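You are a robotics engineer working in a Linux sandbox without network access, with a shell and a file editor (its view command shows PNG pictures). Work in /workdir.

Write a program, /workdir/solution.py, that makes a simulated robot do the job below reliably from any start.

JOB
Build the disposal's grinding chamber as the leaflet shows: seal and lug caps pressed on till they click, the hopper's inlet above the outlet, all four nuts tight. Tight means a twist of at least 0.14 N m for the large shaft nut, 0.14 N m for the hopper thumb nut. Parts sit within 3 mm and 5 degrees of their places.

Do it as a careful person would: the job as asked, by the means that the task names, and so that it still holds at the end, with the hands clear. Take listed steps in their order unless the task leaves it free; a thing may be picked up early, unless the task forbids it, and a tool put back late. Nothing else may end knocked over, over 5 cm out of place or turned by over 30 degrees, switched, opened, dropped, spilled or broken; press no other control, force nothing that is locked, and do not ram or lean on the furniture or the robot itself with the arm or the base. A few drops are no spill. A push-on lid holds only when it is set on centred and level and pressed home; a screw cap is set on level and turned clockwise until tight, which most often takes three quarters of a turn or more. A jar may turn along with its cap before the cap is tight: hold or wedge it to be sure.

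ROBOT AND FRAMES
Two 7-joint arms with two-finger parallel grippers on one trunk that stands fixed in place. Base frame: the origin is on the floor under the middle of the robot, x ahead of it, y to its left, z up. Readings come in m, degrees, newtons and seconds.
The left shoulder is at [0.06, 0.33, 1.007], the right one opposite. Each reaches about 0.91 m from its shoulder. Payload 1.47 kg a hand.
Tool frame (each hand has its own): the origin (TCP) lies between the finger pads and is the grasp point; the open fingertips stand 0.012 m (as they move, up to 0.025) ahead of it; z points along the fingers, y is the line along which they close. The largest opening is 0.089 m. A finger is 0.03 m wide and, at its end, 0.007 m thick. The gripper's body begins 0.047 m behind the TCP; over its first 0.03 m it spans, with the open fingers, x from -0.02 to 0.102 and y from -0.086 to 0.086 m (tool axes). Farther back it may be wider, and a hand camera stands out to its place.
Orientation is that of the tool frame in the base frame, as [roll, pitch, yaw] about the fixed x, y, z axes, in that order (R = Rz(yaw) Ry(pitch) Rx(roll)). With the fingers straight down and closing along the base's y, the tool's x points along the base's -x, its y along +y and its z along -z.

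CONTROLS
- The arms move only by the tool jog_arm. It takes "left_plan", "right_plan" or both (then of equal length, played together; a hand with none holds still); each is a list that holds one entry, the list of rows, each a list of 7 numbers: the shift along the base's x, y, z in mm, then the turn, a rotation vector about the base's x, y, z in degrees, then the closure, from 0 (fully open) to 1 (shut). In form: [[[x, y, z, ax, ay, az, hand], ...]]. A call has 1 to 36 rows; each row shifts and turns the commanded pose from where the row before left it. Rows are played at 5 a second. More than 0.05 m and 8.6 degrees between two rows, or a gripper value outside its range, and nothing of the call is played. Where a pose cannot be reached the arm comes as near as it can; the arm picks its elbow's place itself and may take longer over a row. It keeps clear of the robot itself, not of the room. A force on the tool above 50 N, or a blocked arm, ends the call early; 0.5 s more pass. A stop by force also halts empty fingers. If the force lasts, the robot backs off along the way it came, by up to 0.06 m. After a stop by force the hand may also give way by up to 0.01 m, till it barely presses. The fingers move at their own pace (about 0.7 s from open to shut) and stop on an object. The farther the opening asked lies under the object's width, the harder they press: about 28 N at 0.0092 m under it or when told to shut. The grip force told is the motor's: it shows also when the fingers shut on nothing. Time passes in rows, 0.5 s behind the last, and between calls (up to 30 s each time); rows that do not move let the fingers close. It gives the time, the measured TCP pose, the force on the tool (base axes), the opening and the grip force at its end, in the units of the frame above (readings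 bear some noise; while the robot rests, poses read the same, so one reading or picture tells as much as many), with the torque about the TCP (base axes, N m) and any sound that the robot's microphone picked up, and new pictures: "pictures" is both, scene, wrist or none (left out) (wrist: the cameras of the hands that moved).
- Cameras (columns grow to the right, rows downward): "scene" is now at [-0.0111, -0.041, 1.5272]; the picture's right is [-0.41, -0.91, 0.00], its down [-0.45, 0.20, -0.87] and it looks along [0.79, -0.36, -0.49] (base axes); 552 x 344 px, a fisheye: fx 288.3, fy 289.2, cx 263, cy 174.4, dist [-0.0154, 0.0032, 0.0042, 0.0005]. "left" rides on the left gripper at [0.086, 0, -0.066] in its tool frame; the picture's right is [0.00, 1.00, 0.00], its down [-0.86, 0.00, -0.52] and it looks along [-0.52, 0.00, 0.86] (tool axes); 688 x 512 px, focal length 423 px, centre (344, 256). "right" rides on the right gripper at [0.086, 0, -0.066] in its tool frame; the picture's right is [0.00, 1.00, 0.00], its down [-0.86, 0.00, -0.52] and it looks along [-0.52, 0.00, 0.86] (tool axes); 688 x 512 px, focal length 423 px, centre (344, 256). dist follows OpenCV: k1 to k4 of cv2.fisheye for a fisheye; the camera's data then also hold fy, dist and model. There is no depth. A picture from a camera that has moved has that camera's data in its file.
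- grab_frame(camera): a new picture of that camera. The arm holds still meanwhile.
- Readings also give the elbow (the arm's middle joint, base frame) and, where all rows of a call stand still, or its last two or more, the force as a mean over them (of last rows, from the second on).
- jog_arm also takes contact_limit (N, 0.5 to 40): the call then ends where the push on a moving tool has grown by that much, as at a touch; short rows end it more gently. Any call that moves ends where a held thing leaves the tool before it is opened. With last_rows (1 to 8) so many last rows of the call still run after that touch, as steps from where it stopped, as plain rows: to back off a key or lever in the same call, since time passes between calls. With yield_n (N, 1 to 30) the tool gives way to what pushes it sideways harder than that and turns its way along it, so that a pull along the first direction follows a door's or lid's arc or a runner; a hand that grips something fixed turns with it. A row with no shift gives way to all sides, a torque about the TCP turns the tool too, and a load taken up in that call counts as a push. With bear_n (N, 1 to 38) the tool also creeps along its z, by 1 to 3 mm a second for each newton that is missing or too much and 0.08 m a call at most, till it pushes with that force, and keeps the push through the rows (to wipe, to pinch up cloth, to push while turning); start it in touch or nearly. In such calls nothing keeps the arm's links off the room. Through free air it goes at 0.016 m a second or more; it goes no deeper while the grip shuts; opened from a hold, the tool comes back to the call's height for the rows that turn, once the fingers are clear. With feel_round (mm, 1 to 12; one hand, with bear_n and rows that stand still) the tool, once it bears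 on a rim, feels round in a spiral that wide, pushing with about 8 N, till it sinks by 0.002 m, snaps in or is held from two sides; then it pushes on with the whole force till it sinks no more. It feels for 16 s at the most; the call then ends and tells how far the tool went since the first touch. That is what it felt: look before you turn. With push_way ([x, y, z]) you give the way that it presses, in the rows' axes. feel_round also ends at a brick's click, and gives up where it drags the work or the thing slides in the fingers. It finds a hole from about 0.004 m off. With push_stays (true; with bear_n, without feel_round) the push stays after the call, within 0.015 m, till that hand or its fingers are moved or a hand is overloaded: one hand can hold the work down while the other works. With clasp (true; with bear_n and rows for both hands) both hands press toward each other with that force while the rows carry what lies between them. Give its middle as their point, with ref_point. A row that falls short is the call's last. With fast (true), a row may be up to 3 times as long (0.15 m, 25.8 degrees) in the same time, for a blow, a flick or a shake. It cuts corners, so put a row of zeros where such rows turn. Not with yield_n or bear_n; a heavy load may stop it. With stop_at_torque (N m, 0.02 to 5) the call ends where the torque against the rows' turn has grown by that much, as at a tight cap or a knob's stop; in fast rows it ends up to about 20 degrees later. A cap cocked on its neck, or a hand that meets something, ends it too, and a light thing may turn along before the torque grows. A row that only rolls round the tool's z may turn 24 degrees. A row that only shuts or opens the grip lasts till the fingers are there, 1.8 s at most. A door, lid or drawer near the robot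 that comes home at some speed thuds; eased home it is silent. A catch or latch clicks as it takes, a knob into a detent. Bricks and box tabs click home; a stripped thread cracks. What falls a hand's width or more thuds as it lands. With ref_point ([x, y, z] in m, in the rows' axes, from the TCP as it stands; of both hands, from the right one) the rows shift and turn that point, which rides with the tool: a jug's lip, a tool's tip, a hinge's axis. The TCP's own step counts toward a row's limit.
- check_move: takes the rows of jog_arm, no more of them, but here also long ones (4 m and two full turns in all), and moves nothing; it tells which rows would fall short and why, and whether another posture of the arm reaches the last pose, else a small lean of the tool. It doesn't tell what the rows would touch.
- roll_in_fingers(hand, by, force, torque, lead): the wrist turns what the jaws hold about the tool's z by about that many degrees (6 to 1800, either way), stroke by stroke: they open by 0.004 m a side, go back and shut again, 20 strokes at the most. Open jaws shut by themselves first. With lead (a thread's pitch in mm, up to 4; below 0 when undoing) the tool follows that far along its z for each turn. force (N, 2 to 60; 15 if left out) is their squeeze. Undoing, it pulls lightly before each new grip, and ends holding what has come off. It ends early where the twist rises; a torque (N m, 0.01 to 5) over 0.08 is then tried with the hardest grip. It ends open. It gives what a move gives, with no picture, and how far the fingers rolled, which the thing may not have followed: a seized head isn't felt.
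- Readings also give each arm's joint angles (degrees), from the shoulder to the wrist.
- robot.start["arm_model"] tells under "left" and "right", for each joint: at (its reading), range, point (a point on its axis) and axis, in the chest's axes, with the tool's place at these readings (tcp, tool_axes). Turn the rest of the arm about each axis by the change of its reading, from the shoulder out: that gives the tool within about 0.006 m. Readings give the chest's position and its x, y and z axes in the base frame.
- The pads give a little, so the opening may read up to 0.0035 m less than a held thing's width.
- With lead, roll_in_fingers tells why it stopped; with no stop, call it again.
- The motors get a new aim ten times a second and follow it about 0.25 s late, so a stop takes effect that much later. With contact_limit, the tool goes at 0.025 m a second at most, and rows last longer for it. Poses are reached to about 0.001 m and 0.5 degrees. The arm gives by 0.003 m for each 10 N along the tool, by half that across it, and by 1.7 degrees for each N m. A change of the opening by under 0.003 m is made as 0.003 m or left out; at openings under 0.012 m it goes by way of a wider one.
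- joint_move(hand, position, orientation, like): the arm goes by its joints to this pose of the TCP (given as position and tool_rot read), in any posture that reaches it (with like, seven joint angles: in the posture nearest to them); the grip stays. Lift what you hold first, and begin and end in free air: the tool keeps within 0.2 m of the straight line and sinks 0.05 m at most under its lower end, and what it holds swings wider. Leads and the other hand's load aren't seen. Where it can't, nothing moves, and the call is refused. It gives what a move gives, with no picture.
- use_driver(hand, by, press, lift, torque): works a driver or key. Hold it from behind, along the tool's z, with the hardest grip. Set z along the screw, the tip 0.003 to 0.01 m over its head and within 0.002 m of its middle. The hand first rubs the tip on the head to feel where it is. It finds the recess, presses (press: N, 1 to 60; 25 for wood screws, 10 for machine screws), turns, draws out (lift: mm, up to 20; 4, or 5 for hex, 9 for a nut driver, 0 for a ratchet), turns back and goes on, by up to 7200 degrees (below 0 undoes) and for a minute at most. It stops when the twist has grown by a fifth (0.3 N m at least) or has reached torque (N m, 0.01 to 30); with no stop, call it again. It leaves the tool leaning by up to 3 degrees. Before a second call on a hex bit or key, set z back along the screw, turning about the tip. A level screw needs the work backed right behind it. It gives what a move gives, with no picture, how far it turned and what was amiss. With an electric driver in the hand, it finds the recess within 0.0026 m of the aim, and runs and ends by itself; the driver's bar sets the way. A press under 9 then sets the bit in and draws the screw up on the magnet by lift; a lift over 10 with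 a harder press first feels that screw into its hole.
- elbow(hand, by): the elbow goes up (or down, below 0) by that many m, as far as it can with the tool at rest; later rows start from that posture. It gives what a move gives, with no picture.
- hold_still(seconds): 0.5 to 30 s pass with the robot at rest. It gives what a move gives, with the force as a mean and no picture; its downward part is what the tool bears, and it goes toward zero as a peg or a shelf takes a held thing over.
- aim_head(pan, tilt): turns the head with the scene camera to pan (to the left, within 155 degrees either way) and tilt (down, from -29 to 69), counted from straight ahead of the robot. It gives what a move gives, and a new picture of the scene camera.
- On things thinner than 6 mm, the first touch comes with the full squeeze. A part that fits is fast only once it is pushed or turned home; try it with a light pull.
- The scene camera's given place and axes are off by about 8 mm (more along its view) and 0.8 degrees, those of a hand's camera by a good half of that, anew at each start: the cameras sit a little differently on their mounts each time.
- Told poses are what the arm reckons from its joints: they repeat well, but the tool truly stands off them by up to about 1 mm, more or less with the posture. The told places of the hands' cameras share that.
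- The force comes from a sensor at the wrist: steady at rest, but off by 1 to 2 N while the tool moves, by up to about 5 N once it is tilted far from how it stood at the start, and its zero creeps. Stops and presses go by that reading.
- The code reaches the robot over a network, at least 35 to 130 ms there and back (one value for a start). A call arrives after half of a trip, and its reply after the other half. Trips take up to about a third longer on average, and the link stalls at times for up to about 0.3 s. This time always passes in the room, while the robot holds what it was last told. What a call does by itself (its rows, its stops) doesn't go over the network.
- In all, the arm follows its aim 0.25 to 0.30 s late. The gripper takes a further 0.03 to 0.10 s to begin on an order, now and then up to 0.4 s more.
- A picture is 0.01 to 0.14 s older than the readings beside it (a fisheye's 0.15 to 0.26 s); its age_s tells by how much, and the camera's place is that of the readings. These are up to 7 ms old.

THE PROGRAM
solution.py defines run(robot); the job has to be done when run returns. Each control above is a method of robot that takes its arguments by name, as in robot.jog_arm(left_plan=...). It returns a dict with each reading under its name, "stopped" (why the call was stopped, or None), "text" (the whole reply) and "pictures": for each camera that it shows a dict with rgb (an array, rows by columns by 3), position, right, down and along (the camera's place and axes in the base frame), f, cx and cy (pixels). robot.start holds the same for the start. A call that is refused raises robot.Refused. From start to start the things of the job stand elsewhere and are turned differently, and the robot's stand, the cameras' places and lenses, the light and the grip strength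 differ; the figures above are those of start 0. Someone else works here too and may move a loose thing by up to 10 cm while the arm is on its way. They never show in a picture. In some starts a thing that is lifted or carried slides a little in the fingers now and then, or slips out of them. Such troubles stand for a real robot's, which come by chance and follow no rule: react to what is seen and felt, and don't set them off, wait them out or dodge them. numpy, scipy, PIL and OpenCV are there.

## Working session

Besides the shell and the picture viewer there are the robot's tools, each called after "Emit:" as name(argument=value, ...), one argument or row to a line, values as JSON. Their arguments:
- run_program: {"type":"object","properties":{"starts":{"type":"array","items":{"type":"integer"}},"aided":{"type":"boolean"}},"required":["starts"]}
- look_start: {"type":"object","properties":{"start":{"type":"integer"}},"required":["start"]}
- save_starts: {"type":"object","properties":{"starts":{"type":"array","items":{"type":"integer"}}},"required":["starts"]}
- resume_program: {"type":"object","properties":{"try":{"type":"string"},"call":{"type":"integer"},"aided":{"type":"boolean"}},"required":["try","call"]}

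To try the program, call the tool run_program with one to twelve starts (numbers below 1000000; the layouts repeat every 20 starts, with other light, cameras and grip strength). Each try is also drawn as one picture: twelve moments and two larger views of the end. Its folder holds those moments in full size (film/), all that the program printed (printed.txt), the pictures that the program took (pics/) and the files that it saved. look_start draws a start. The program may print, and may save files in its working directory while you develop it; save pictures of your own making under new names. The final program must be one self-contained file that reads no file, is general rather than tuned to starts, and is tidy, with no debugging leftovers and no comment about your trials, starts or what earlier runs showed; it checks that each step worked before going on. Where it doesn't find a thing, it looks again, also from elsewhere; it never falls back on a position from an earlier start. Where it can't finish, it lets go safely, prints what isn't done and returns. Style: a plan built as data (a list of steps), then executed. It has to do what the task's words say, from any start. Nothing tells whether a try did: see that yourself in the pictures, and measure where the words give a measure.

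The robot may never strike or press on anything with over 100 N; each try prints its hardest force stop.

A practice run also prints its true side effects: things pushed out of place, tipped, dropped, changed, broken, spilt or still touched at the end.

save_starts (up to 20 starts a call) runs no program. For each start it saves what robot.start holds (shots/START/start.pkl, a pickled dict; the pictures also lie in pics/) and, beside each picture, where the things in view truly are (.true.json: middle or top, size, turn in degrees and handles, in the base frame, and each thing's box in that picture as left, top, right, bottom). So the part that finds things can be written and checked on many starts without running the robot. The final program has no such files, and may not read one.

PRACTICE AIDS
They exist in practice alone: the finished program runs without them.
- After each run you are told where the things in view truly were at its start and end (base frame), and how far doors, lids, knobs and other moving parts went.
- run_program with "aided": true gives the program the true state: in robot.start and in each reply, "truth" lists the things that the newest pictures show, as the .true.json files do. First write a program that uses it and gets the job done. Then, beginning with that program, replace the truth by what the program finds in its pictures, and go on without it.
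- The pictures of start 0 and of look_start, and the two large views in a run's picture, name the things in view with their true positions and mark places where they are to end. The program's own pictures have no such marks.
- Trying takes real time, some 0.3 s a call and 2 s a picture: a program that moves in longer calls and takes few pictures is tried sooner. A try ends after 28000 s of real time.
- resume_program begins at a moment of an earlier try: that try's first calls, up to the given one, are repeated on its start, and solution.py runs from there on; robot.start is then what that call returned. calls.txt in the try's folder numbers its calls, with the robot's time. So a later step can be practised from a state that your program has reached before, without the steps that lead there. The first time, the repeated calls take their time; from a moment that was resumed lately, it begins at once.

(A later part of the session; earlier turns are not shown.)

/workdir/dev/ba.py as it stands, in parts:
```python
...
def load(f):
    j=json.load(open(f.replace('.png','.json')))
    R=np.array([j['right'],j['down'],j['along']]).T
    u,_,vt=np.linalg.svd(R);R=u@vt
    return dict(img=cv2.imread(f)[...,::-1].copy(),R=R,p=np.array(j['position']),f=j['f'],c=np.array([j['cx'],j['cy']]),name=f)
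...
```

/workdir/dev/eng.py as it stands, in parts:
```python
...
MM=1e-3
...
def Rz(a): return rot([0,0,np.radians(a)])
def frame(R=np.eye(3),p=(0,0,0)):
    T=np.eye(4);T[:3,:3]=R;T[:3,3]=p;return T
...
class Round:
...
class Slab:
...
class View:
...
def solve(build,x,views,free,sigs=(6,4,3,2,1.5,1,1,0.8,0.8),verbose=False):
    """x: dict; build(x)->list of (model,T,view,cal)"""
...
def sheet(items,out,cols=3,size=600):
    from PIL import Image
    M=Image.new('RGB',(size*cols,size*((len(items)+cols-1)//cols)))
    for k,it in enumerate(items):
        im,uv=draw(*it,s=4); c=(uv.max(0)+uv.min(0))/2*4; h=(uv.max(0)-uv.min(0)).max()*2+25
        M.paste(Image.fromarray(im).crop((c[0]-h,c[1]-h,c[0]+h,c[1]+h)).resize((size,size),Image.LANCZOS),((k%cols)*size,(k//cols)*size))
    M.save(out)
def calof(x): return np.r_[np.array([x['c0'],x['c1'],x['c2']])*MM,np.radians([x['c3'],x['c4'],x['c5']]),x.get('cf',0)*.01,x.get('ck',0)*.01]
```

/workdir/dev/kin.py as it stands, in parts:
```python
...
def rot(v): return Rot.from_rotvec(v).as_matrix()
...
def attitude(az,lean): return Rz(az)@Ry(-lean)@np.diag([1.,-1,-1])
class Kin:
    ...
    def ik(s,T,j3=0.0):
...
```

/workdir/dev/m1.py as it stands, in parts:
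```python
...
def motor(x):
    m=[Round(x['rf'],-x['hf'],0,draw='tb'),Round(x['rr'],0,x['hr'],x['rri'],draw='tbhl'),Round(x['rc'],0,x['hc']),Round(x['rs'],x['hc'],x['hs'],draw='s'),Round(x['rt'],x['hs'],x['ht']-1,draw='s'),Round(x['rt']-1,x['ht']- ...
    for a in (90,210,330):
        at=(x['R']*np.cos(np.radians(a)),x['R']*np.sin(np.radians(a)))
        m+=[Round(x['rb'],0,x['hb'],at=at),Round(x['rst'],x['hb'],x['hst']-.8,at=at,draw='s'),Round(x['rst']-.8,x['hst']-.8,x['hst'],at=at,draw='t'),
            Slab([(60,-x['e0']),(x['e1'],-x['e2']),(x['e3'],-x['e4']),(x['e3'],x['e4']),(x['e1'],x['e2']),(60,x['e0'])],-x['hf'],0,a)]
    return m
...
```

```bash
cd /workdir; ls runs; cut -c1-260 runs/006_start1/printed.txt | head -50
```

```text
002_start1
003_start1
004_start1
005_start0
005_start1
005_start6
006_start1
want [0.4  0.3  1.05] [180.   0. -90.] [[  5.1 -26.9   0.  128.8   0.   78.  -84.9]]
 2.0 [0.3994, 0.3002, 1.0499] [-179.9, -0.1, -89.8] [-0.3, 0.0, -0.1] 0.0887 0.1 [4.0, -27.1, 0.8, 129.1, 0.5, 77.8, -85.2] None
want [ 0.45 -0.3   1.  ] [180.   0.   0.] [[  4.3 -16.2   0.  128.2  -0.   68.    4.4]]
 5.8 [0.4502, -0.2999, 1.0002] [179.9, -0.1, 0.0] [-0.2, 0.0, -0.1] 0.0887 0.1 [3.2, -16.3, 1.1, 128.2, 0.3, 68.0, 4.2] None
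0.4 [-0.1  0.2  0. ] [0.  0.2 0. ] [180.0, -0.1, -0.1]
0.4 [-0.   0.5 -0.2] [-0.1  0.5 -0.2] [180.0, -0.1, -0.1]
0.4 [-0.4  0.3 -0. ] [-0.4  0.3 -0. ] [180.0, -0.1, -0.1]
0.4 [-0.1  0.4 -0.1] [-0.1  0.5 -0.1] [180.0, -0.1, -0.1]
1 [-0.3  0.5  0.2] [-0.2  0.5  0.2] [180.0, -0.1, -0.1]
1 [-0.2 -0.3 -0.5] [-0.1 -0.1 -0.4] [180.0, -0.1, -0.1]
1 [ 0.3  0.2 -0.4] [ 0.3  0.1 -0.4] [180.0, -0.1, -0.1]
1 [-0.6  0.5 -0.7] [-0.6  0.5 -0.7] [180.0, -0.1, -0.1]
2 [ 0.2  0.2 -0.2] [ 0.2  0.2 -0.2] [180.0, -0.1, -0.1]
2 [-0.1 -0.1 -0.7] [ 0.1  0.  -0.6] [180.0, -0.1, -0.1]
2 [-0.   0.1 -0.3] [ 0.1  0.1 -0.4] [180.0, -0.1, -0.1]
2 [-0.2 -0.2  0.2] [-0.3 -0.3  0. ] [180.0, -0.1, -0.1]
4 [0.1 0.1 0.1] [ 0.3  0.1 -0.1] [180.0, -0.1, -0.1]
4 [ 0.3  0.1 -0.6] [ 0.3  0.3 -0.6] [180.0, -0.1, -0.1]
4 [-0.1  0.5 -0.4] [-0.1  0.4 -0.4] [180.0, -0.1, -0.1]
4 [0.2 0.4 0.2] [0.1 0.2 0.1] [180.0, -0.1, -0.1]
10 [-0.1 -0.1  0.4] [-0.3 -0.3  0.2] [180.0, -0.1, -0.1]
10 [ 0.   0.3 -0.6] [ 0.3  0.2 -0.5] [180.0, -0.1, -0.1]
10 [-0.4  0.5 -0.5] [ 0.   0.4 -0.4] [180.0, -0.1, -0.1]
down [0.3 0.3 0.1] [180.0, -0.1, -0.1]
down [ 0.3  0.3 -0.6] [180.0, -0.1, -0.1]
down [ 0.2  0.3 -0.2] [180.0, -0.1, -0.1]
down [ 0.   0.3 -0.2] [180.0, 0.0, -0.1]
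want [ 0.503  -0.374   0.8248] [180.   0.   0.] [[ -5.7   8.2   0.  132.9  -0.   38.9  -5.7]]
 45.8 [0.5027, -0.3742, 0.8238] [180.0, 0.2, -0.1] [0.0, -0.1, -0.2] 0.0887 0.1 [-1.7, 8.4, -4.0, 132.8, 0.9, 39.0, -6.3] None
 47.0 [0.5029, -0.3741, 0.8248] [-180.0, -0.1, -0.1] [-0.1, 0.0, -0.1] 0.0887 0.0 [-1.7, 8.2, -4.0, 133.0, 0.9, 38.7, -6.2] None
want [ 0.5113 -0.3595  0.8232] [180.  15.  70.] [[  1.7  13.1   0.  126.  -18.8  48.2 -54.8]]
 48.9 [0.511, -0.3592, 0.823] [-179.7, 14.9, 70.1] [-0.2, 0.0, 0.2] 0.0887 0.0 [0.0, 13.1, 1.7, 125.8, -19.0, 48.5, -54.8] None
 50.0 [0.5109, -0.3596, 0.8231] [-179.8, 14.9, 69.9] [-0.2, 0.1, 0.2] 0.0887 0.1 [0.0, 13.1, 1.7, 125.8, -19.0, 48.5, -54.6] None
want [ 0.5029 -0.3654  0.8243] [180.  -5. -70.] [[ -3.1   7.2   0.  135.   -7.8  36.1  73.1]]
 53.5 [0.5031, -0.3654, 0.824] [-180.0, -5.3, -70.1] [-0.1, 0.1, -0.3] 0.0887 0.0 [2.7, 7.2, -5.7, 135.0, -7.0, 35.9, 72.8] None
 54.5 [0.5031, -0.3654, 0.824] [-180.0, -5.2, -70.0] [-0.1, -0.1, -0.2] 0.0887 0.0 [2.7, 7.3, -5.6, 135.0, -7.1, 35.9, 72.8] None
want [ 0.5    -0.252   0.8328] [180.   0.   0.] [[ 10.    7.5   0.  132.2  -0.   40.3  10. ]]
 56.8 [0.5003, -0.2519, 0.833] [179.8, 0.0, 0.2] [0.2, 0.0, -0.2] 0.0887 0.0 [4.1, 7.6, 6.1, 132.1, -1.5, 40.4, 11.0] None
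 57.9 [0.4998, -0.252, 0.833] [179.9, 0.0, 0.0] [0.3, 0.1, -0.2] 0.0887 0.1 [4.1, 7.5, 6.1, 132.2, -1.4, 40.3, 11.1] None
want [ 0.5083 -0.2375  0.8312] [180.  15.  70.] [[ 16.6  15.    0.  121.  -14.9  54.  -43.5]]
 59.9 [0.5083, -0.2373, 0.8308] [179.8, 14.9, 69.9] [0.1, -0.2, -0.3] 0.0887 0.0 [14.7, 14.9, 2.0, 121.2, -15.6, 53.8, -42.9] None
 61.0 [0.5082, -0.2374, 0.8309] [179.8, 14.9, 69.8] [0.1, -0.3, -0.3] 0.0887 0.0 [14.7, 14.9, 2.0, 121.2, -15.6, 53.8, -42.8] None
want [ 0.4999 -0.2434  0.8323] [180.  -5. -70.] [[ 12.8   7.5   0.  132.5  -7.8  39.6  88.8]]
 64.5 [0.5001, -0.2431, 0.8322] [179.8, -5.1, -70.1] [-0.2, 0.1, -0.4] 0.0887 0.1 [18.5, 7.7, -5.6, 132.3, -6.8, 39.8, 88.2] None
 65.6 [0.5001, -0.2432, 0.8322] [179.8, -5.1, -70.0] [-0.2, 0.2, -0.4] 0.0887 0.0 [18.4, 7.7, -5.6, 132.3, -6.8, 39.8, 88.1] None
want [ 0.372  -0.31    0.8208] [180.   0.   0.] [[  3.6 -14.6   0.  159.7   0.   35.    3.6]]
 68.3 [0.3718, -0.3104, 0.8204] [-179.9, -0.1, 0.0] [0.0, -0.1, 0.0] 0.0887 0.1 [5.6, -14.7, -2.2, 159.8, -0.8, 34.8, 4.1] None
 69.4 [0.3719, -0.3105, 0.8205] [-179.9, -0.1, -0.1] [0.1, 0.0, -0.1] 0.0887 0.0 [5.5, -14.7, -2.1, 159.8, -0.8, 34.8, 4.2] None
want [ 0.3803 -0.2955  0.8192] [180.  15.  70.] [[ 12.8  -6.6   0.  150.8 -17.8  45.5 -43.6]]
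 71.3 [0.3807, -0.2951, 0.8197] [179.8, 15.1, 70.3] [0.0, 0.2, 0.0] 0.0887 0.0 [12.9, -6.7, 0.0, 150.8, -18.0, 45.5, -43.6] None
```

```bash
cd /workdir; grep -n -A45 'want \[ 0.405' runs/006_start1/printed.txt | cut -c1-330 | grep -v 'left_\|chest' | head -32; grep REFUSED runs/006_start1/printed.txt; ls runs/006_start1/pics | grep png | tr '\n' ' '
```

```text
73:want [ 0.405 -0.395  0.83 ] [180.   0.   0.] [[-10.7  -8.6   0.  151.9   0.   36.8 -10.7]]
74- 102.3 [0.4055, -0.3954, 0.8303] [180.0, 0.2, 0.1] [-0.3, -0.1, -0.1] 0.0887 0.0 [-9.6, -8.5, -1.1, 151.5, -0.3, 37.1, -10.6] None
75- 105.4 [0.4052, -0.3953, 0.7903] [180.0, 0.2, 0.1] [0.1, -0.2, -0.3] 0.0 19.2 [-9.5, -1.5, -1.2, 153.0, -0.1, 28.7, -10.7] None
76- 108.7 [0.4055, -0.3953, 0.7684] [180.0, 0.2, 0.1] [-0.5, 0.0, -0.2] 0.0 18.9 [-9.5, 2.8, -1.2, 153.3, 0.1, 24.1, -10.8] stopped in row 13 (right hand): the force on the tool changed by as much as was asked; the commanded pose now lies on the row's line, as far along as the tool got
77- 109.8 [0.4056, -0.3954, 0.7683] [180.0, 0.2, 0.1] [-0.3, 0.0, 0.0] 0.0 20.6 [-9.5, 2.8, -1.2, 153.3, 0.0, 24.1, -10.8] None
78- 110.6 [0.4052, -0.3952, 0.7732] [180.0, 0.2, 0.1] [-0.4, 0.2, -0.5] 0.0 19.7 [-9.5, 1.8, -1.2, 153.3, 0.0, 25.1, -10.7] None
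79- 112.1 [0.4055, -0.3953, 0.7682] [180.0, 0.2, 0.1] [-0.6, 0.4, 0.2] 0.0 22.4 [-9.5, 2.8, -1.2, 153.3, 0.0, 24.1, -10.8] stopped in row 4 (right hand): the force on the tool changed by as much as was asked; the commanded pose now lies on the row's line, as far along as the tool got
80- 113.2 [0.4056, -0.3953, 0.7682] [180.0, 0.2, 0.1] [-0.5, 0.4, 0.0] 0.0 20.4 [-9.5, 2.8, -1.2, 153.3, 0.0, 24.1, -10.8] None
81- 114.0 [0.4053, -0.3952, 0.7726] [180.0, 0.2, 0.1] [-0.2, 0.4, -0.1] 0.0 20.0 [-9.5, 1.9, -1.2, 153.3, 0.0, 25.0, -10.7] None
82- 115.7 [0.4053, -0.3953, 0.7682] [180.0, 0.2, 0.1] [-0.7, 0.1, 0.5] 0.0 19.4 [-9.5, 2.8, -1.2, 153.3, 0.0, 24.1, -10.8] stopped in row 5 (right hand): the force on the tool changed by as much as was asked; the commanded pose now lies on the row's line, as far along as the tool got
83- 116.8 [0.4054, -0.3953, 0.7682] [180.0, 0.2, 0.1] [-0.3, 0.1, -0.2] 0.0 20.0 [-9.5, 2.8, -1.2, 153.3, 0.0, 24.1, -10.8] None
84- 117.6 [0.4052, -0.3954, 0.7726] [180.0, 0.2, 0.1] [-0.3, 0.2, -0.2] 0.0 19.0 [-9.5, 1.9, -1.2, 153.3, 0.0, 24.9, -10.8] None
85- 119.5 [0.4053, -0.3955, 0.7683] [180.0, 0.2, 0.1] [-0.8, 0.5, 0.9] 0.0 20.3 [-9.5, 2.8, -1.2, 153.3, 0.1, 24.1, -10.8] stopped in row 6 (right hand): the force on the tool changed by as much as was asked; the commanded pose now lies on the row's line, as far along as the tool got
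86- 120.5 [0.4054, -0.3956, 0.7683] [180.0, 0.2, 0.1] [-0.3, 0.5, 0.2] 0.0 21.4 [-9.5, 2.8, -1.2, 153.3, 0.1, 24.1, -10.8] None
87- 121.4 [0.4051, -0.3954, 0.7728] [180.0, 0.2, 0.1] [-0.4, 0.3, -0.1] 0.0 19.7 [-9.5, 1.8, -1.3, 153.3, 0.0, 25.0, -10.8] None
88-clock: 119.5
97-right_position: [0.4053, -0.3955, 0.7683]
98-right_tool_rot: [180.0, 0.2, 0.1]
99-right_force: [-0.8, 0.5, 0.9]
100-right_moment: [-0.07, -0.04, -0.01]
101-right_opening: 0.0
102-right_finger_force: 20.3
103-right_joint angles: [-9.5, 2.8, -1.2, 153.3, 0.1, 24.1, -10.8]
104-right_elbow: [0.1259, -0.3421, 1.2971]
105-right joints allow a turn about the tool's z of: [180.0, -160.0]
108-head pan, tilt: [3.9, 59.3]
109-stopped in row 6 (right hand): the force on the tool changed by as much as was asked; the commanded pose now lies on the row's line, as far along as the tool got
110- 122.4 [0.404, -0.3951, 0.8528] [179.9, -0.1, 0.0] [-0.5, 0.4, -0.8] 0.0 19.7 [-9.4, -12.3, -1.3, 150.8, -0.5, 41.4, -10.3] None
111-want [ 0.4 -0.3  1. ] [180.   0.   0.] [[  5.  -26.3   0.  136.6  -0.   69.7   5. ]]
112- 123.9 [0.4, -0.2997, 1.0008] [179.9, -0.2, 0.1] [-0.3, 0.2, 0.1] 0.0 20.0 [4.9, -26.5, 0.2, 136.7, -0.1, 69.6, 5.1] None
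113-want [0.579  0.247  0.9608] [180.   0.   0.] [[  9.1  11.    0.  104.5   0.   64.6   9.1]]
114- 126.5 [0.5793, 0.247, 0.9604] [-179.9, 0.1, 0.2] [0.0, -0.3, 0.5] 0.0887 0.0 [8.0, 11.0, 1.2, 104.4, -0.3, 64.6, 9.5] None
REFUSED it found no way there; nothing moved [[  49.93674264   60.4075073     0.          117.67324721 -175.
000_left.png 000_right.png 000_scene.png 055_right.png 059_right.png 063_right.png 066_right.png 070_right.png 074_right.png 077_right.png 081_right.png 085_right.png 088_right.png 092_right.png 096_right.png 099_right.png 103_right.png 107_right.png 131_left.png 134_left.png 138_left.png 141_left.png 145_left.png 149_left.png 152_left.png 155_left.png 159_left.png 162_left.png 165_left.png 169_left.png 172_left.png 178_left.png 180_left.png 183_left.png 
```

```bash
cd /workdir/dev; cat > m3.py <<'EOF'
from eng import *
import pickle,sys
x0=pickle.load(open('/tmp/x2.pkl','rb')); cal=calof(x0)[:6]
R=[View(f) for f in sorted(glob.glob('../runs/006_start1/pics/*right.png'))[1:]]
pr=lambda x:{k:round(float(v),2) for k,v in x.items()}
def fly(x):
    m=[Round(x['r'],0,x['h']),Round(x['rh'],x['h'],x['hh'],x['hole'],draw='tbs')]
    m+=[Slab([(x['fl'],-x['fw']),(x['fl'],x['fw'])][:0]+[(-x['fl'],-x['fw']),(x['fl'],-x['fw'])],x['hh']-.01,x['hh'],t,'t') for t in (0,180)]
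    for s in (-1,1): m+=[Round(x['rp'],x['h'],x['hp'],at=(s*x['d'],0),draw='tbs',n=16),Round(x['rq'],x['hp'],x['hq'],at=(s*x['d'],0),draw='ts',n=16)]
    for a in (56,73,90,107,124):
        a=90+(a-90)/17*x['da']
        for s in (-1,1): m.append(Round(x['ro'],x['h']-.01,x['h'],at=(x['Ro']*np.cos(np.radians(a)),s*x['Ro']*np.sin(np.radians(a))),draw='t',n=12))
    return m
ring=lambda x:[Round(x['r'],0,x['h'],x['hole'],draw='tbshl')]
def lug(x): return [Round(x['r'],0,x['h'],x['hole'],draw='tbshl'),Slab([(4,-x['w0']),(x['l'],-x['w1']),(x['l'],x['w1']),(4,x['w0'])],0,x['h'])]
P={'fly':(fly,R[0:3],dict(x=506,y=-374,yaw=-90,r=47,h=4,rh=14,hh=20,hole=6.8,fl=3.5,fw=5,rp=3.5,hp=13,d=31,rq=2.7,hq=19,da=18.5,ro=2.7,Ro=39)),
 'ring':(ring,R[3:6],dict(x=503,y=-252,r=54,h=36,hole=50)),
 'seal':(ring,R[9:12],dict(x=289,y=-225,r=17.5,h=9,hole=9)),
 'spacer':(ring,R[9:15],dict(x=288,y=-281,r=13,h=10,hole=7)),
 'nut':(ring,R[12:15],dict(x=288,y=-337,r=13,h=12,hole=4.5)),
 'thumb':(ring,R[6:9],dict(x=404,y=-282,r=11,h=12,hole=3.5)),
 'cap':(ring,R[6:9]+R[12:15],dict(x=346,y=-338,r=7.5,h=10,hole=0)),
 'lug':(lug,R[6:12],dict(x=346,y=-281,yaw=-90,r=8.5,h=9,hole=4,w0=6.5,w1=4,l=15.5))}
items=[]
for n,(f,V,x) in P.items():
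    x['z']=744
    build=lambda x:[(f(x),frame(Rz(x.get('yaw',0)),np.array([x['x'],x['y'],x['z']])*MM),v,cal) for v in V]
    x,e,q=solve(build,x,V,[k for k in ('x','y','yaw') if k in x],sigs=(6,5,4,3,2))
    x,e,q=solve(build,x,V,[k for k in x if k not in ('fl',) and not(n=='fly' and k=='hole')],sigs=(3,2,2,1.5,1,1));print(n,round(e,2),round(q,2),pr(x))
    items+=build(x)[:2] if n=='fly' else build(x)[1:2]
sheet(items,'/tmp/a.png',3,520)
EOF
python3 m3.py
```

```text
fly 0.15 0.88 {'x': 505.72, 'y': -374.58, 'yaw': -90.14, 'r': 47.03, 'h': 4.18, 'rh': 14.03, 'hh': 20.06, 'hole': 6.8, 'fl': 3.5, 'fw': 5.03, 'rp': 3.44, 'hp': 13.12, 'd': 30.98, 'rq': 2.48, 'hq': 18.88, 'da': 20.0, 'ro': 2.62, 'Ro': 39.07, 'z': 743.84}
ring 0.21 0.82 {'x': 502.27, 'y': -252.53, 'r': 53.95, 'h': 36.25, 'hole': 50.45, 'z': 744.05}
seal 0.31 0.98 {'x': 288.32, 'y': -225.58, 'r': 18.05, 'h': 8.16, 'hole': 9.34, 'z': 744.54}
spacer 0.29 0.9 {'x': 288.03, 'y': -281.49, 'r': 12.98, 'h': 9.95, 'hole': 7.23, 'z': 744.05}
nut 0.26 0.86 {'x': 287.76, 'y': -337.6, 'r': 12.45, 'h': 10.11, 'hole': 4.37, 'z': 745.72}
thumb 0.36 0.76 {'x': 404.19, 'y': -282.11, 'r': 10.41, 'h': 11.78, 'hole': 3.36, 'z': 744.03}
cap 0.33 0.63 {'x': 345.87, 'y': -337.82, 'r': 7.46, 'h': 8.94, 'hole': 0.01, 'z': 743.88}
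lug 0.28 0.82 {'x': 346.17, 'y': -281.87, 'yaw': -89.62, 'r': 8.48, 'h': 9.03, 'hole': 4.43, 'w0': 6.18, 'w1': 4.14, 'l': 15.27, 'z': 743.99}
```

View /tmp/a.png

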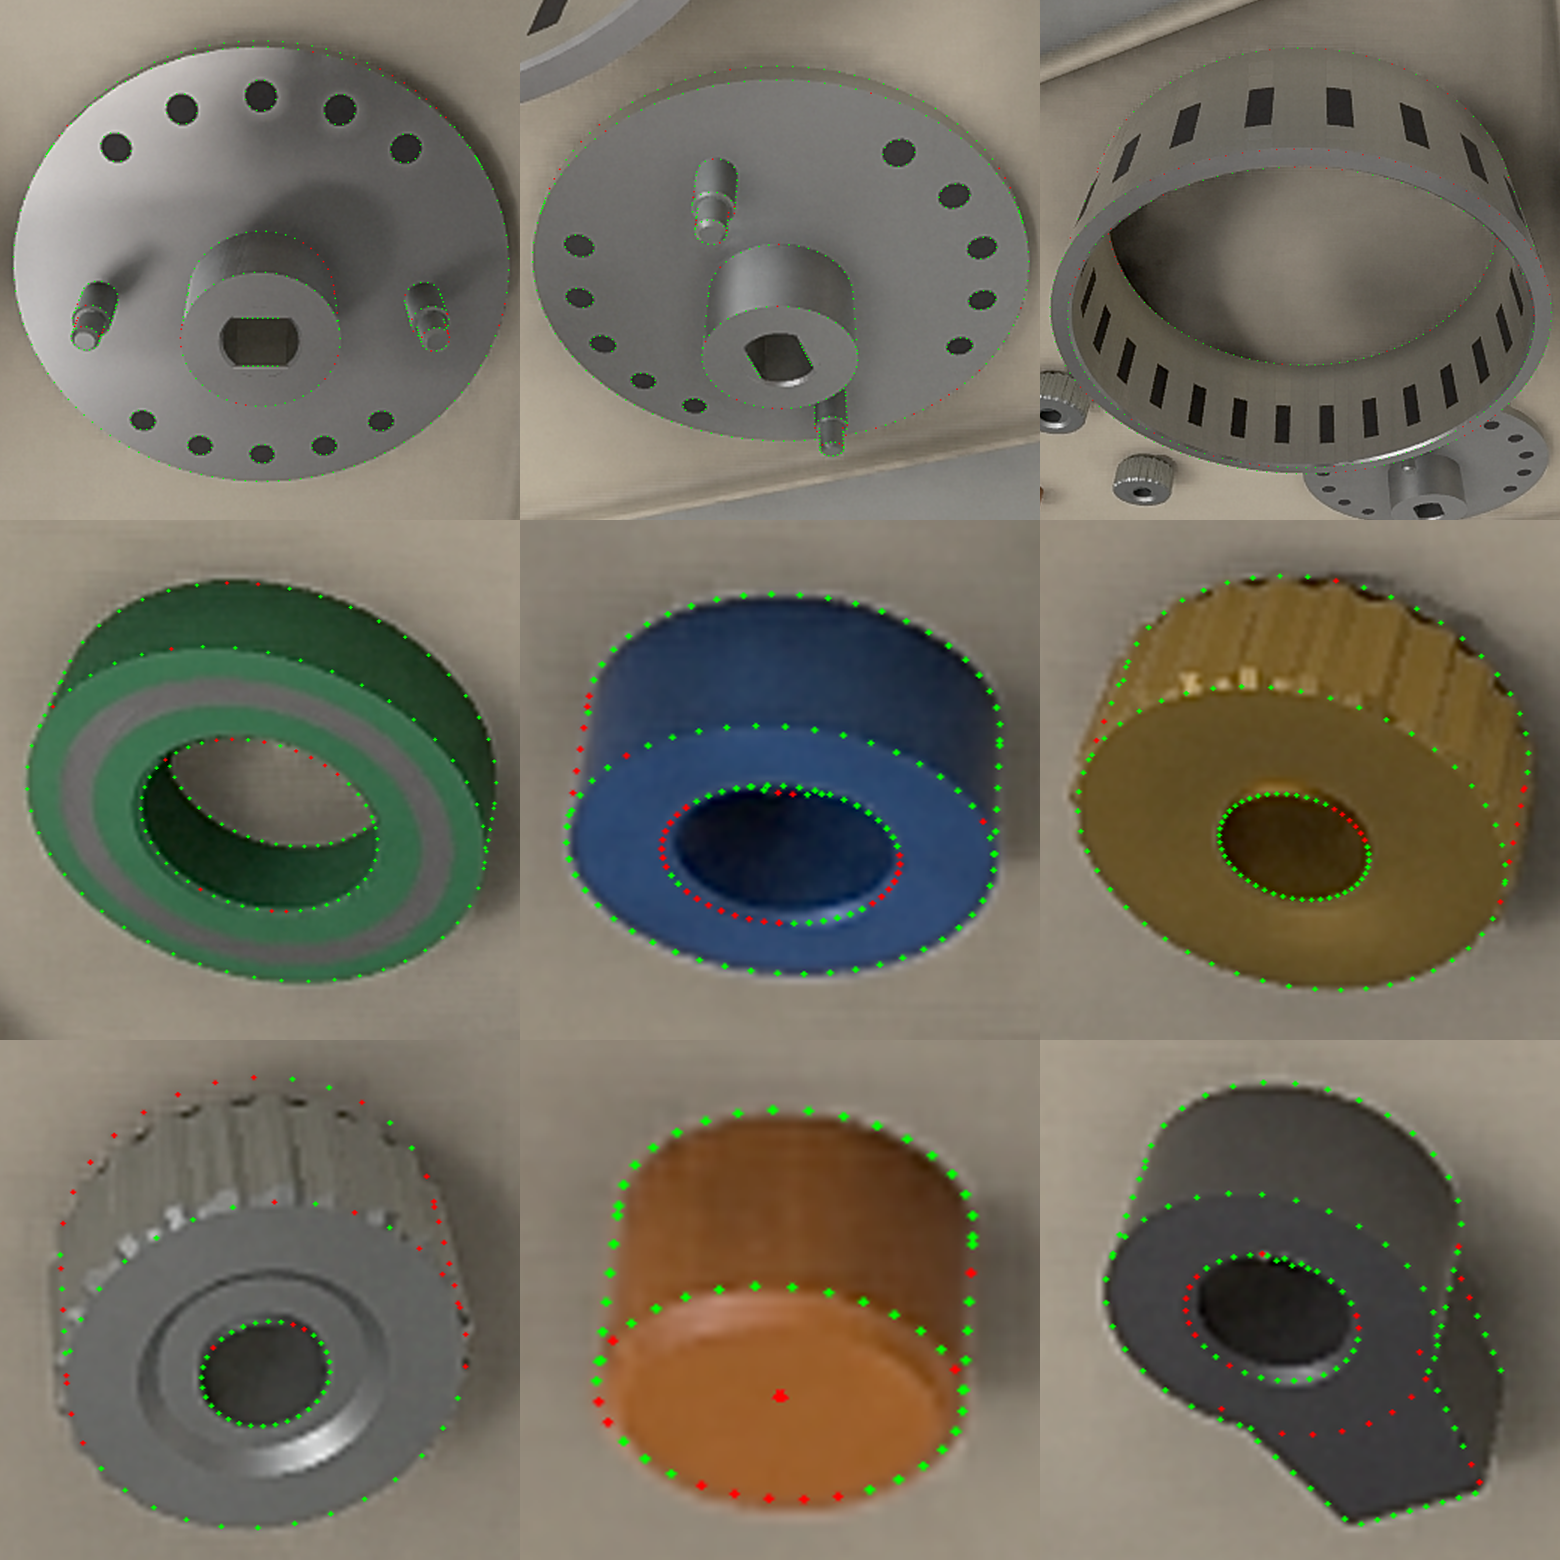

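```bash
cd /workdir/dev; cat > m4.py <<'EOF'
from eng import *
import m1,pickle
x0=pickle.load(open('/tmp/x2.pkl','rb'))
L=[View(f) for f in sorted(glob.glob('../runs/006_start1/pics/*left.png'))[1:14]]
pr=lambda x:{k:round(float(v),2) for k,v in x.items()}
m=m1.motor(x0)
x=dict(x=444.8,y=-23.25,z=861,yaw=-93.3,c0=0,c1=0,c2=0,c3=0,c4=0,c5=0)
b=lambda x:[(m,frame(Rz(x['yaw']),np.array([x['x'],x['y'],x['z']])*MM),v,calof(x)) for v in L[10:13]]
x,e,q=solve(b,x,0,['c0','c1','c2'],sigs=(12,10,8,6,4,3))
x,e,q=solve(b,x,0,list(x),sigs=(4,3,2,2,1.5,1,1));print(e,q,pr(x));cal=calof(x)
def hop(x):
    m=[Round(x['rf'],0,x['hf']),Round(x['rb'],x['hf'],x['hb'],draw='tbs'),Round(x['rn'],x['hn'],x['h'],x['hole'],draw='tbsh')]
    m+=[Round(x['rb']+(x['rn']-x['rb'])*(k+1)/5,x['hb'],x['hb']+(x['hn']-x['hb'])*(k+1)/5,draw='') for k in range(4)]
    for a in (90,210,330):
        at=(x['R']*np.cos(np.radians(a)),x['R']*np.sin(np.radians(a)))
        m+=[Round(x['ro'],x['hf']-.01,x['hf'],at=at,draw='t',n=16),Slab([(56,-x['e0']),(x['e1'],-x['e2']),(x['e3'],-x['e4']),(x['e3'],x['e4']),(x['e1'],x['e2']),(56,x['e0'])],0,x['hf'],a)]
    return m
ring=lambda x:[Round(x['r'],0,x['h'],x['hole'],draw='tbshl')]
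P={'hop':(hop,L[0:5],dict(x=527,y=247,yaw=-92,z=744,rf=67,hf=5,rb=58,hb=60,rn=40,hn=81,h=105,hole=36,R=92,ro=4,e0=19,e1=96,e2=10.5,e3=103,e4=4.8)),
 'gas':(ring,L[5:10],dict(x=375,y=305,z=752,r=64,h=8,hole=55))}
items=[]
for n,(f,V,x) in P.items():
    build=lambda x:[(f(x),frame(Rz(x.get('yaw',0)),np.array([x['x'],x['y'],x['z']])*MM),v,cal) for v in V]
    x,e,q=solve(build,x,V,[k for k in ('x','y','yaw') if k in x],sigs=(6,5,4,3,2))
    x,e,q=solve(build,x,V,[k for k in x],sigs=(5,4,4,3,3,2,2,1.5,1,1));print(n,round(e,2),round(q,2),pr(x))
    items+=[build(x)[i] for i in ((0,1,4) if n=='hop' else (0,4))]
sheet(items+b(dict(x=444.8,y=-23.25,z=861,yaw=-93.3,**{f'c{i}':(cal[i]*1000 if i<3 else np.degrees(cal[i])) for i in range(6)}))[:1],'/tmp/a.png',3,600)
EOF
python3 m4.py
```

```text
0.2229259111184927 0.8340107744401577 {'x': 445.35, 'y': -23.07, 'z': 859.03, 'yaw': -93.93, 'c0': 5.85, 'c1': 0.72, 'c2': -1.7, 'c3': -0.19, 'c4': -0.69, 'c5': 0.72}
hop 0.36 0.78 {'x': 516.65, 'y': 246.95, 'yaw': -92.66, 'z': 745.06, 'rf': 68.36, 'hf': 0.45, 'rb': 58.32, 'hb': 57.71, 'rn': 37.74, 'hn': 80.0, 'h': 102.74, 'hole': 37.69, 'R': 91.79, 'ro': 3.5, 'e0': 22.63, 'e1': 96.0, 'e2': 11.1, 'e3': 103.24, 'e4': 5.3}
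gas 0.47 0.78 {'x': 374.6, 'y': 305.01, 'z': 752.16, 'r': 63.94, 'h': 6.15, 'hole': 54.36}
```

View /tmp/a.png

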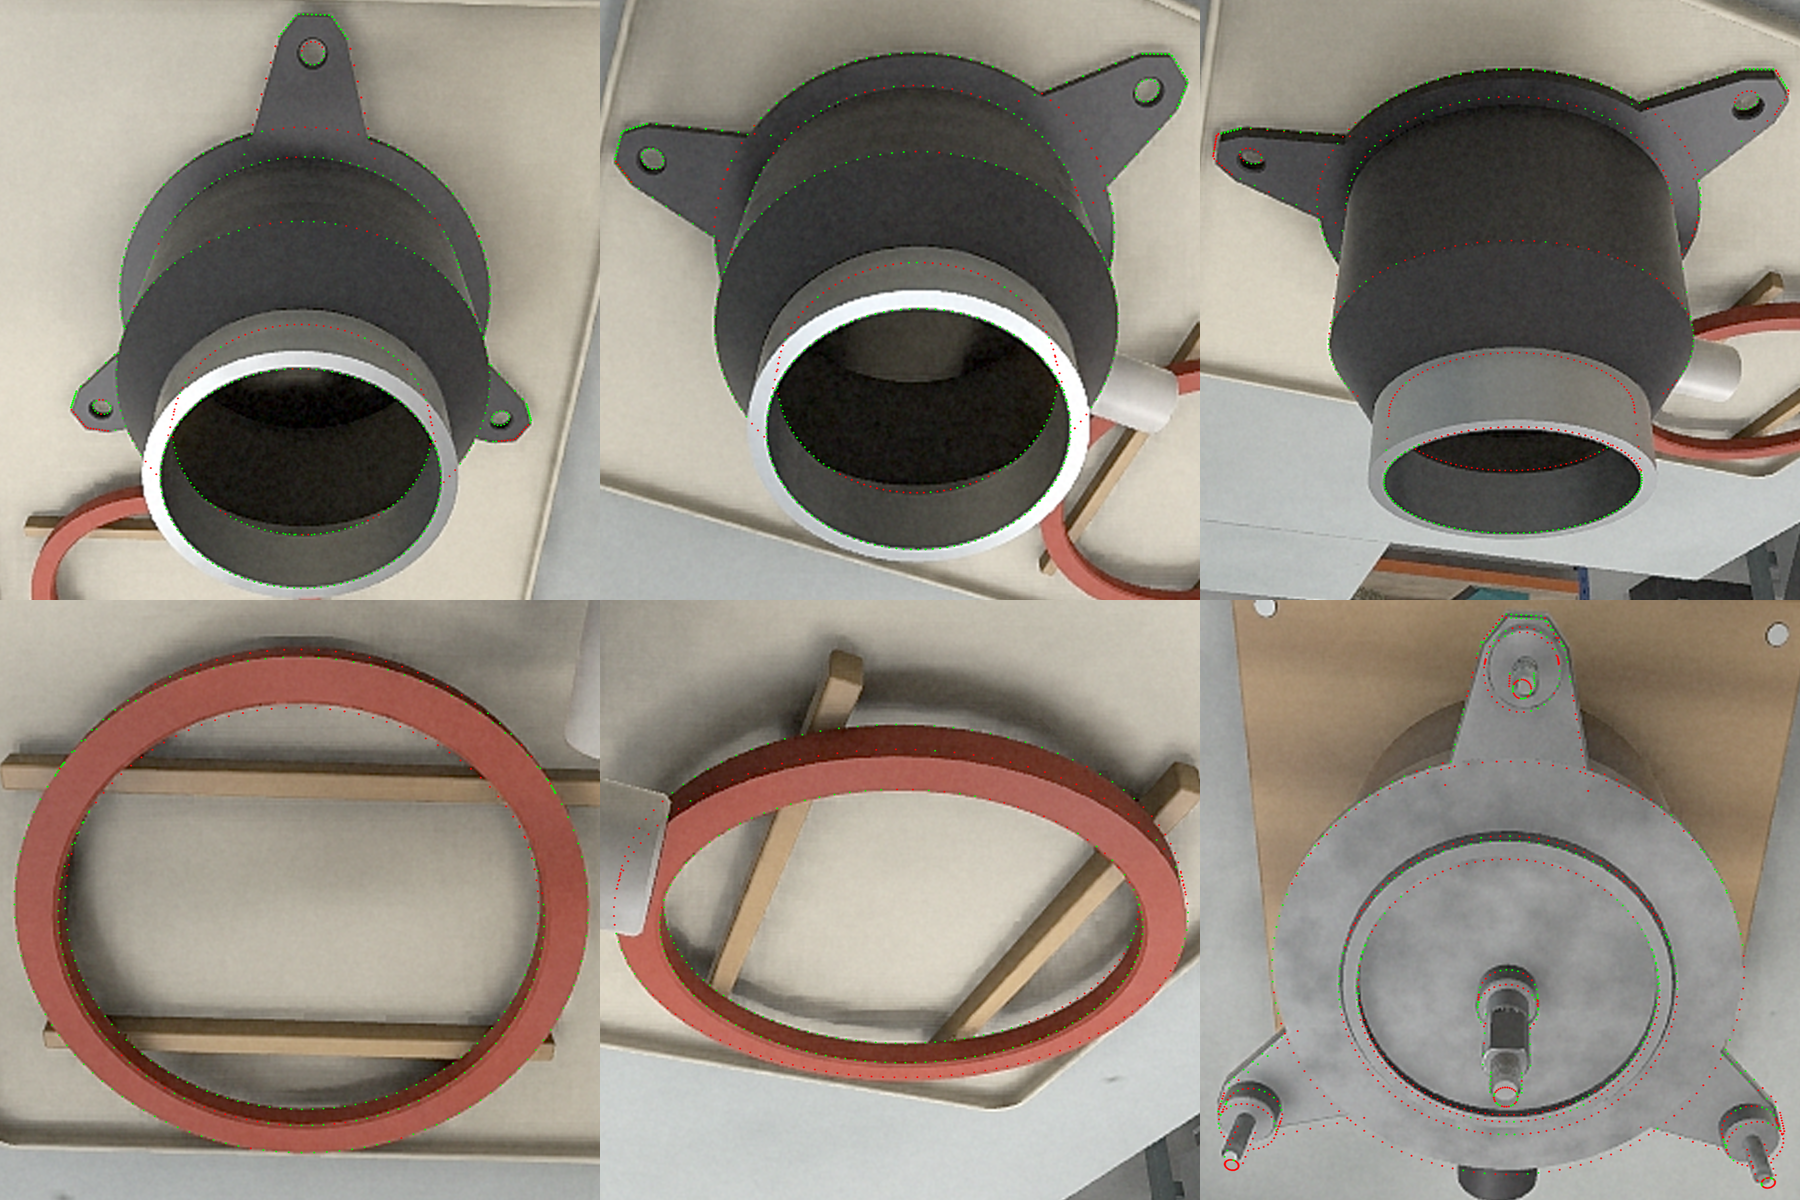

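```bash
cd /workdir/dev; cat > m5.py <<'EOF'
exec(open('m4.py').read().split("P={'hop'")[0])
x.update(hx=516.65,hy=247,hyaw=-92.6,hz=744,rf=68.5,hf=4,rb=58.4,hb=58,rn=42,hn=82,h=105,hole=38,R=92,ro=4.2,e0=20,e1=96,e2=11,e3=103,e4=5,gx=374.6,gy=305,gz=752,gr=64,gh=8,gi=55)
def build(x):
    c=calof(x)
    return b(x)+[(hop(x),frame(Rz(x['hyaw']),np.array([x['hx'],x['hy'],x['hz']])*MM),v,c) for v in L[:5]]+[([Round(x['gr'],0,x['gh'],x['gi'],draw='tbshl')],frame(np.eye(3),np.array([x['gx'],x['gy'],x['gz']])*MM),v,c) for v in L[5:10]]
x,e,q=solve(build,x,0,list(x),sigs=(2,2,1.5,1.5,1,1,1));print(e,q,pr(x))
S=build(x);sheet([S[i] for i in (3,4,7,8,12,0)],'/tmp/a.png',3,600)
EOF
python3 m5.py
```

```text
0.2229259111184927 0.8340107744401577 {'x': 445.35, 'y': -23.07, 'z': 859.03, 'yaw': -93.93, 'c0': 5.85, 'c1': 0.72, 'c2': -1.7, 'c3': -0.19, 'c4': -0.69, 'c5': 0.72}
0.2144934667140893 0.8793659541174409 {'x': 445.57, 'y': -22.99, 'z': 861.83, 'yaw': -93.44, 'c0': 4.63, 'c1': 1.86, 'c2': -4.15, 'c3': -0.22, 'c4': -0.46, 'c5': 0.28, 'hx': 516.63, 'hy': 246.99, 'hyaw': -92.14, 'hz': 745.33, 'rf': 68.03, 'hf': 4.49, 'rb': 58.49, 'hb': 59.6, 'rn': 42.58, 'hn': 82.71, 'h': 104.71, 'hole': 37.81, 'R': 91.87, 'ro': 4.36, 'e0': 21.72, 'e1': 96.0, 'e2': 10.56, 'e3': 103.0, 'e4': 5.04, 'gx': 374.9, 'gy': 305.24, 'gz': 754.11, 'gr': 64.05, 'gh': 6.36, 'gi': 54.66}
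```

View /tmp/a.png

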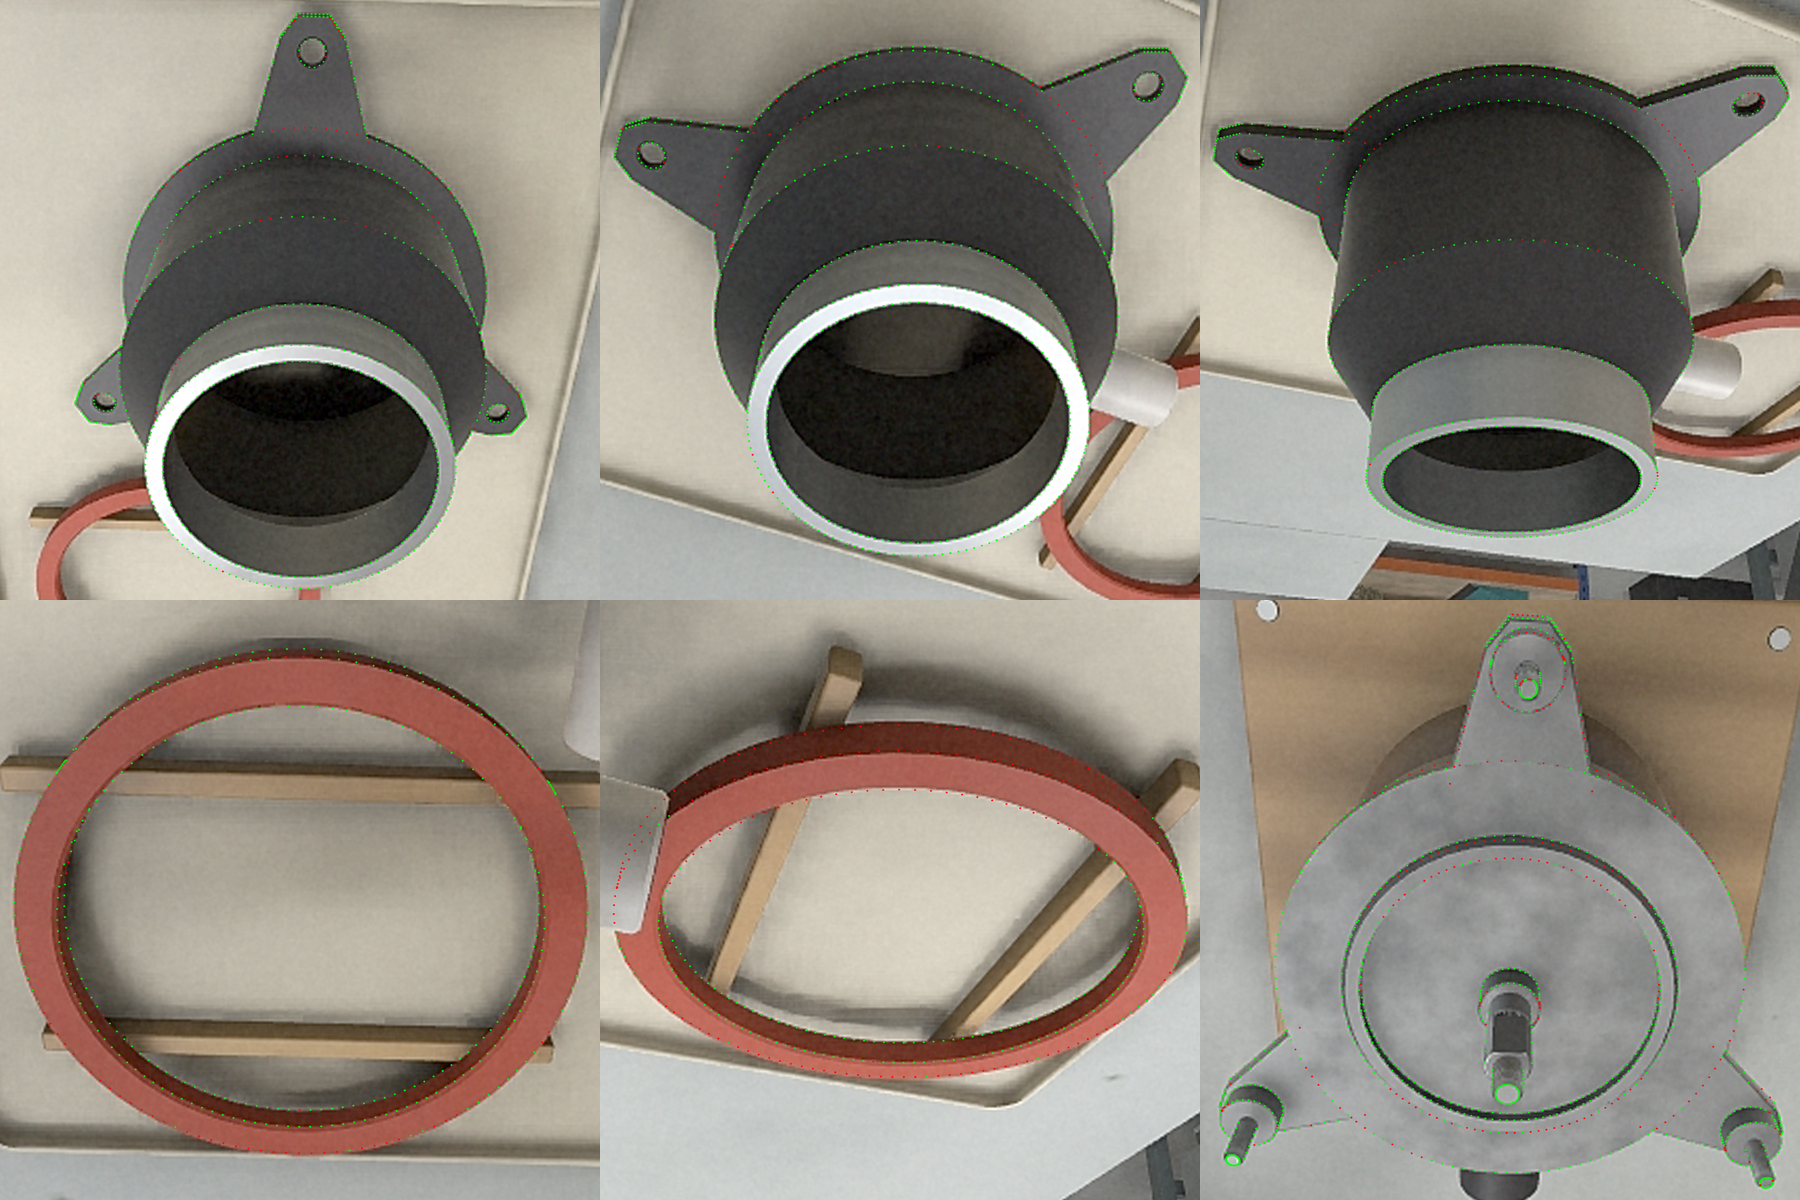

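```bash
cd /workdir; cat dev/kin.py > dev/exp.py; cat >> dev/exp.py <<'EOF'
CAM_P = np.array([0.086, 0, -0.066]); CAM_A = np.array([-0.5185, 0, 0.855])
SKIP=('clock','left_','right_','chest','head pan','stopped in','right joints','left joints')
class H:
    def __init__(s,robot,h,K=None):
        s.r=robot;s.h=h;s.o=robot.start;s.g=0.;s.K=K or Kin(robot.start,h);s.sync()
    def sync(s): s.p=np.array(s.o[s.h+'_position']);s.R=Rot.from_euler('xyz',s.o[s.h+'_tool_rot'],degrees=True).as_matrix()
    def show(s,tag=''):
        o,h=s.o,s.h
        print(tag,o['clock'],(np.array(o[h+'_position'])*1000).round(1).tolist(),o[h+'_tool_rot'],'F',o[h+'_force'],'M',o[h+'_moment'],round(o[h+'_opening']*1000,1),o[h+'_finger_force'],(o['stopped'] or '')[:110],[l for l in o['text'].split('\n') if not l.startswith(SKIP)])
    def jm(s,p,R):
        q,e=s.K.ik(frame(R,p))
        s.o=s.r.joint_move(hand=s.h,position=[float(v) for v in p],orientation=[float(v) for v in Rot.from_matrix(R).as_euler('xyz',degrees=True)],like=[float(v) for v in q[0]])
        s.p=np.array(p,float);s.R=R
        if s.o['stopped']: s.show('JM');s.sync()
    def jog(s,rows,**kw):
        rows=np.array(rows,float);s.o=s.r.jog_arm(**{s.h+'_plan':[rows.tolist()]},**kw)
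        if s.o['stopped'] or 'bear_n' in kw: s.sync()
        else:
            s.p=s.p+rows[:,:3].sum(0)/1000
            for r in rows: s.R=rot(np.radians(r[3:6]))@s.R
    def go(s,p,R=None,step=30,**kw):
        R=s.R if R is None else R;d=(np.array(p)-s.p)*1000;v=Rot.from_matrix(R@s.R.T).as_rotvec(degrees=True)
        n=int(min(36,max(1,np.ceil(np.linalg.norm(d)/step),np.ceil(np.linalg.norm(v)/8))));s.jog([[*d/n,*v/n,s.g]]*n,**kw)
    def up(s,dz,**kw): s.go(s.p+[0,0,dz/1000],**kw)
    def grip(s,w):
        s.g=float(np.clip(1-w/89,0,1));s.jog([[0]*6+[s.g]])
    def pic(s):
        s.o=s.r.hold_still(seconds=0.5);return s.r.grab_frame(camera=s.h)
    def pick(s,p,az,w,tip=1.5):
        R=attitude(az,0);s.jm([p[0]/1000,p[1]/1000,0.93],R);s.grip(w+12);s.show('open %s'%(w+12));s.go([p[0]/1000,p[1]/1000,(p[2]+tip+25+10)/1000]);s.up(-10,step=4,contact_limit=5);s.grip(0);s.show('grip');s.go([p[0]/1000,p[1]/1000,0.98]);s.show('lifted')
def truth(o,*names):
    for t in o['truth']:
        if any(n in t['name'] for n in names): print('    ',t['name'],t['centre'],t['yaw'],t['tilt'],t['foot_top_z'])
EOF
cat dev/exp.py > solution.py; cat >> solution.py <<'EOF'
def run(robot):
    L=H(robot,'left');A=H(robot,'right')
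    L.jm([.4,.3,1.05],attitude(0,0));A.jm([.45,-.3,1.0],attitude(0,0))
    M=np.array([444.8,-23.25,860.9]);my=-93.34
    def over(p,az,z,tip=1.5):
        A.jm([p[0]/1000,p[1]/1000,0.99],attitude(az,0));A.go([p[0]/1000,p[1]/1000,(M[2]+z+25+tip)/1000]);A.pic();A.show('over')
    def leave(w,name):
        A.grip(w+8);A.up(60);truth(A.pic(),name);A.go([A.p[0],A.p[1],.98])
    A.pick([288.3,-225.6,744],20,36);over(M,40,56)
    A.up(-40,step=4,contact_limit=4);A.show('down');A.pic()
    A.up(-18,step=1,contact_limit=4);A.show('touch')
    A.jog([[0]*6+[1]]*6,bear_n=12);A.show('bear12')
    A.jog([[0]*6+[1]]*6,bear_n=28);A.show('bear28')
    leave(36,'seal')
    A.pick([288.03,-281.5,744],10,26);over(M,40,56)
    A.up(-50,step=3,contact_limit=4);A.show('down');leave(26,'spacer')
    A.pick([505.7,-374.6,744],-90.14,28,tip=8);over(M,my+180,56,tip=8)
    A.up(-40,step=3,contact_limit=4);A.show('down');leave(28,'flywheel')
    A.pick([287.8,-337.6,744],0,26,tip=3);over(M,40,56,tip=3)
    A.up(-18,step=1,contact_limit=3);A.show('down');A.pic()
    A.jog([[0]*6+[1]]*4,bear_n=4);A.show('bear')
    for k in range(3):
        A.jog([[0,0,0,0,0,-15,1]]*3,bear_n=4);A.show('turn')
    A.grip(34);A.jog([[0,0,0,0,0,22.5,A.g]]*6);truth(A.pic(),'shaft nut')
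    for k in range(4):
        A.o=robot.roll_in_fingers(hand='right',by=360,force=15,torque=0.2,lead=1.25);A.sync();A.show('roll');truth(robot.grab_frame(camera='right'),'shaft nut','flywheel')
        if A.o['stopped']: break
    A.g=1-34/89;A.up(60);truth(A.pic(),'shaft nut','flywheel')
EOF
```

```text
(no output)
```

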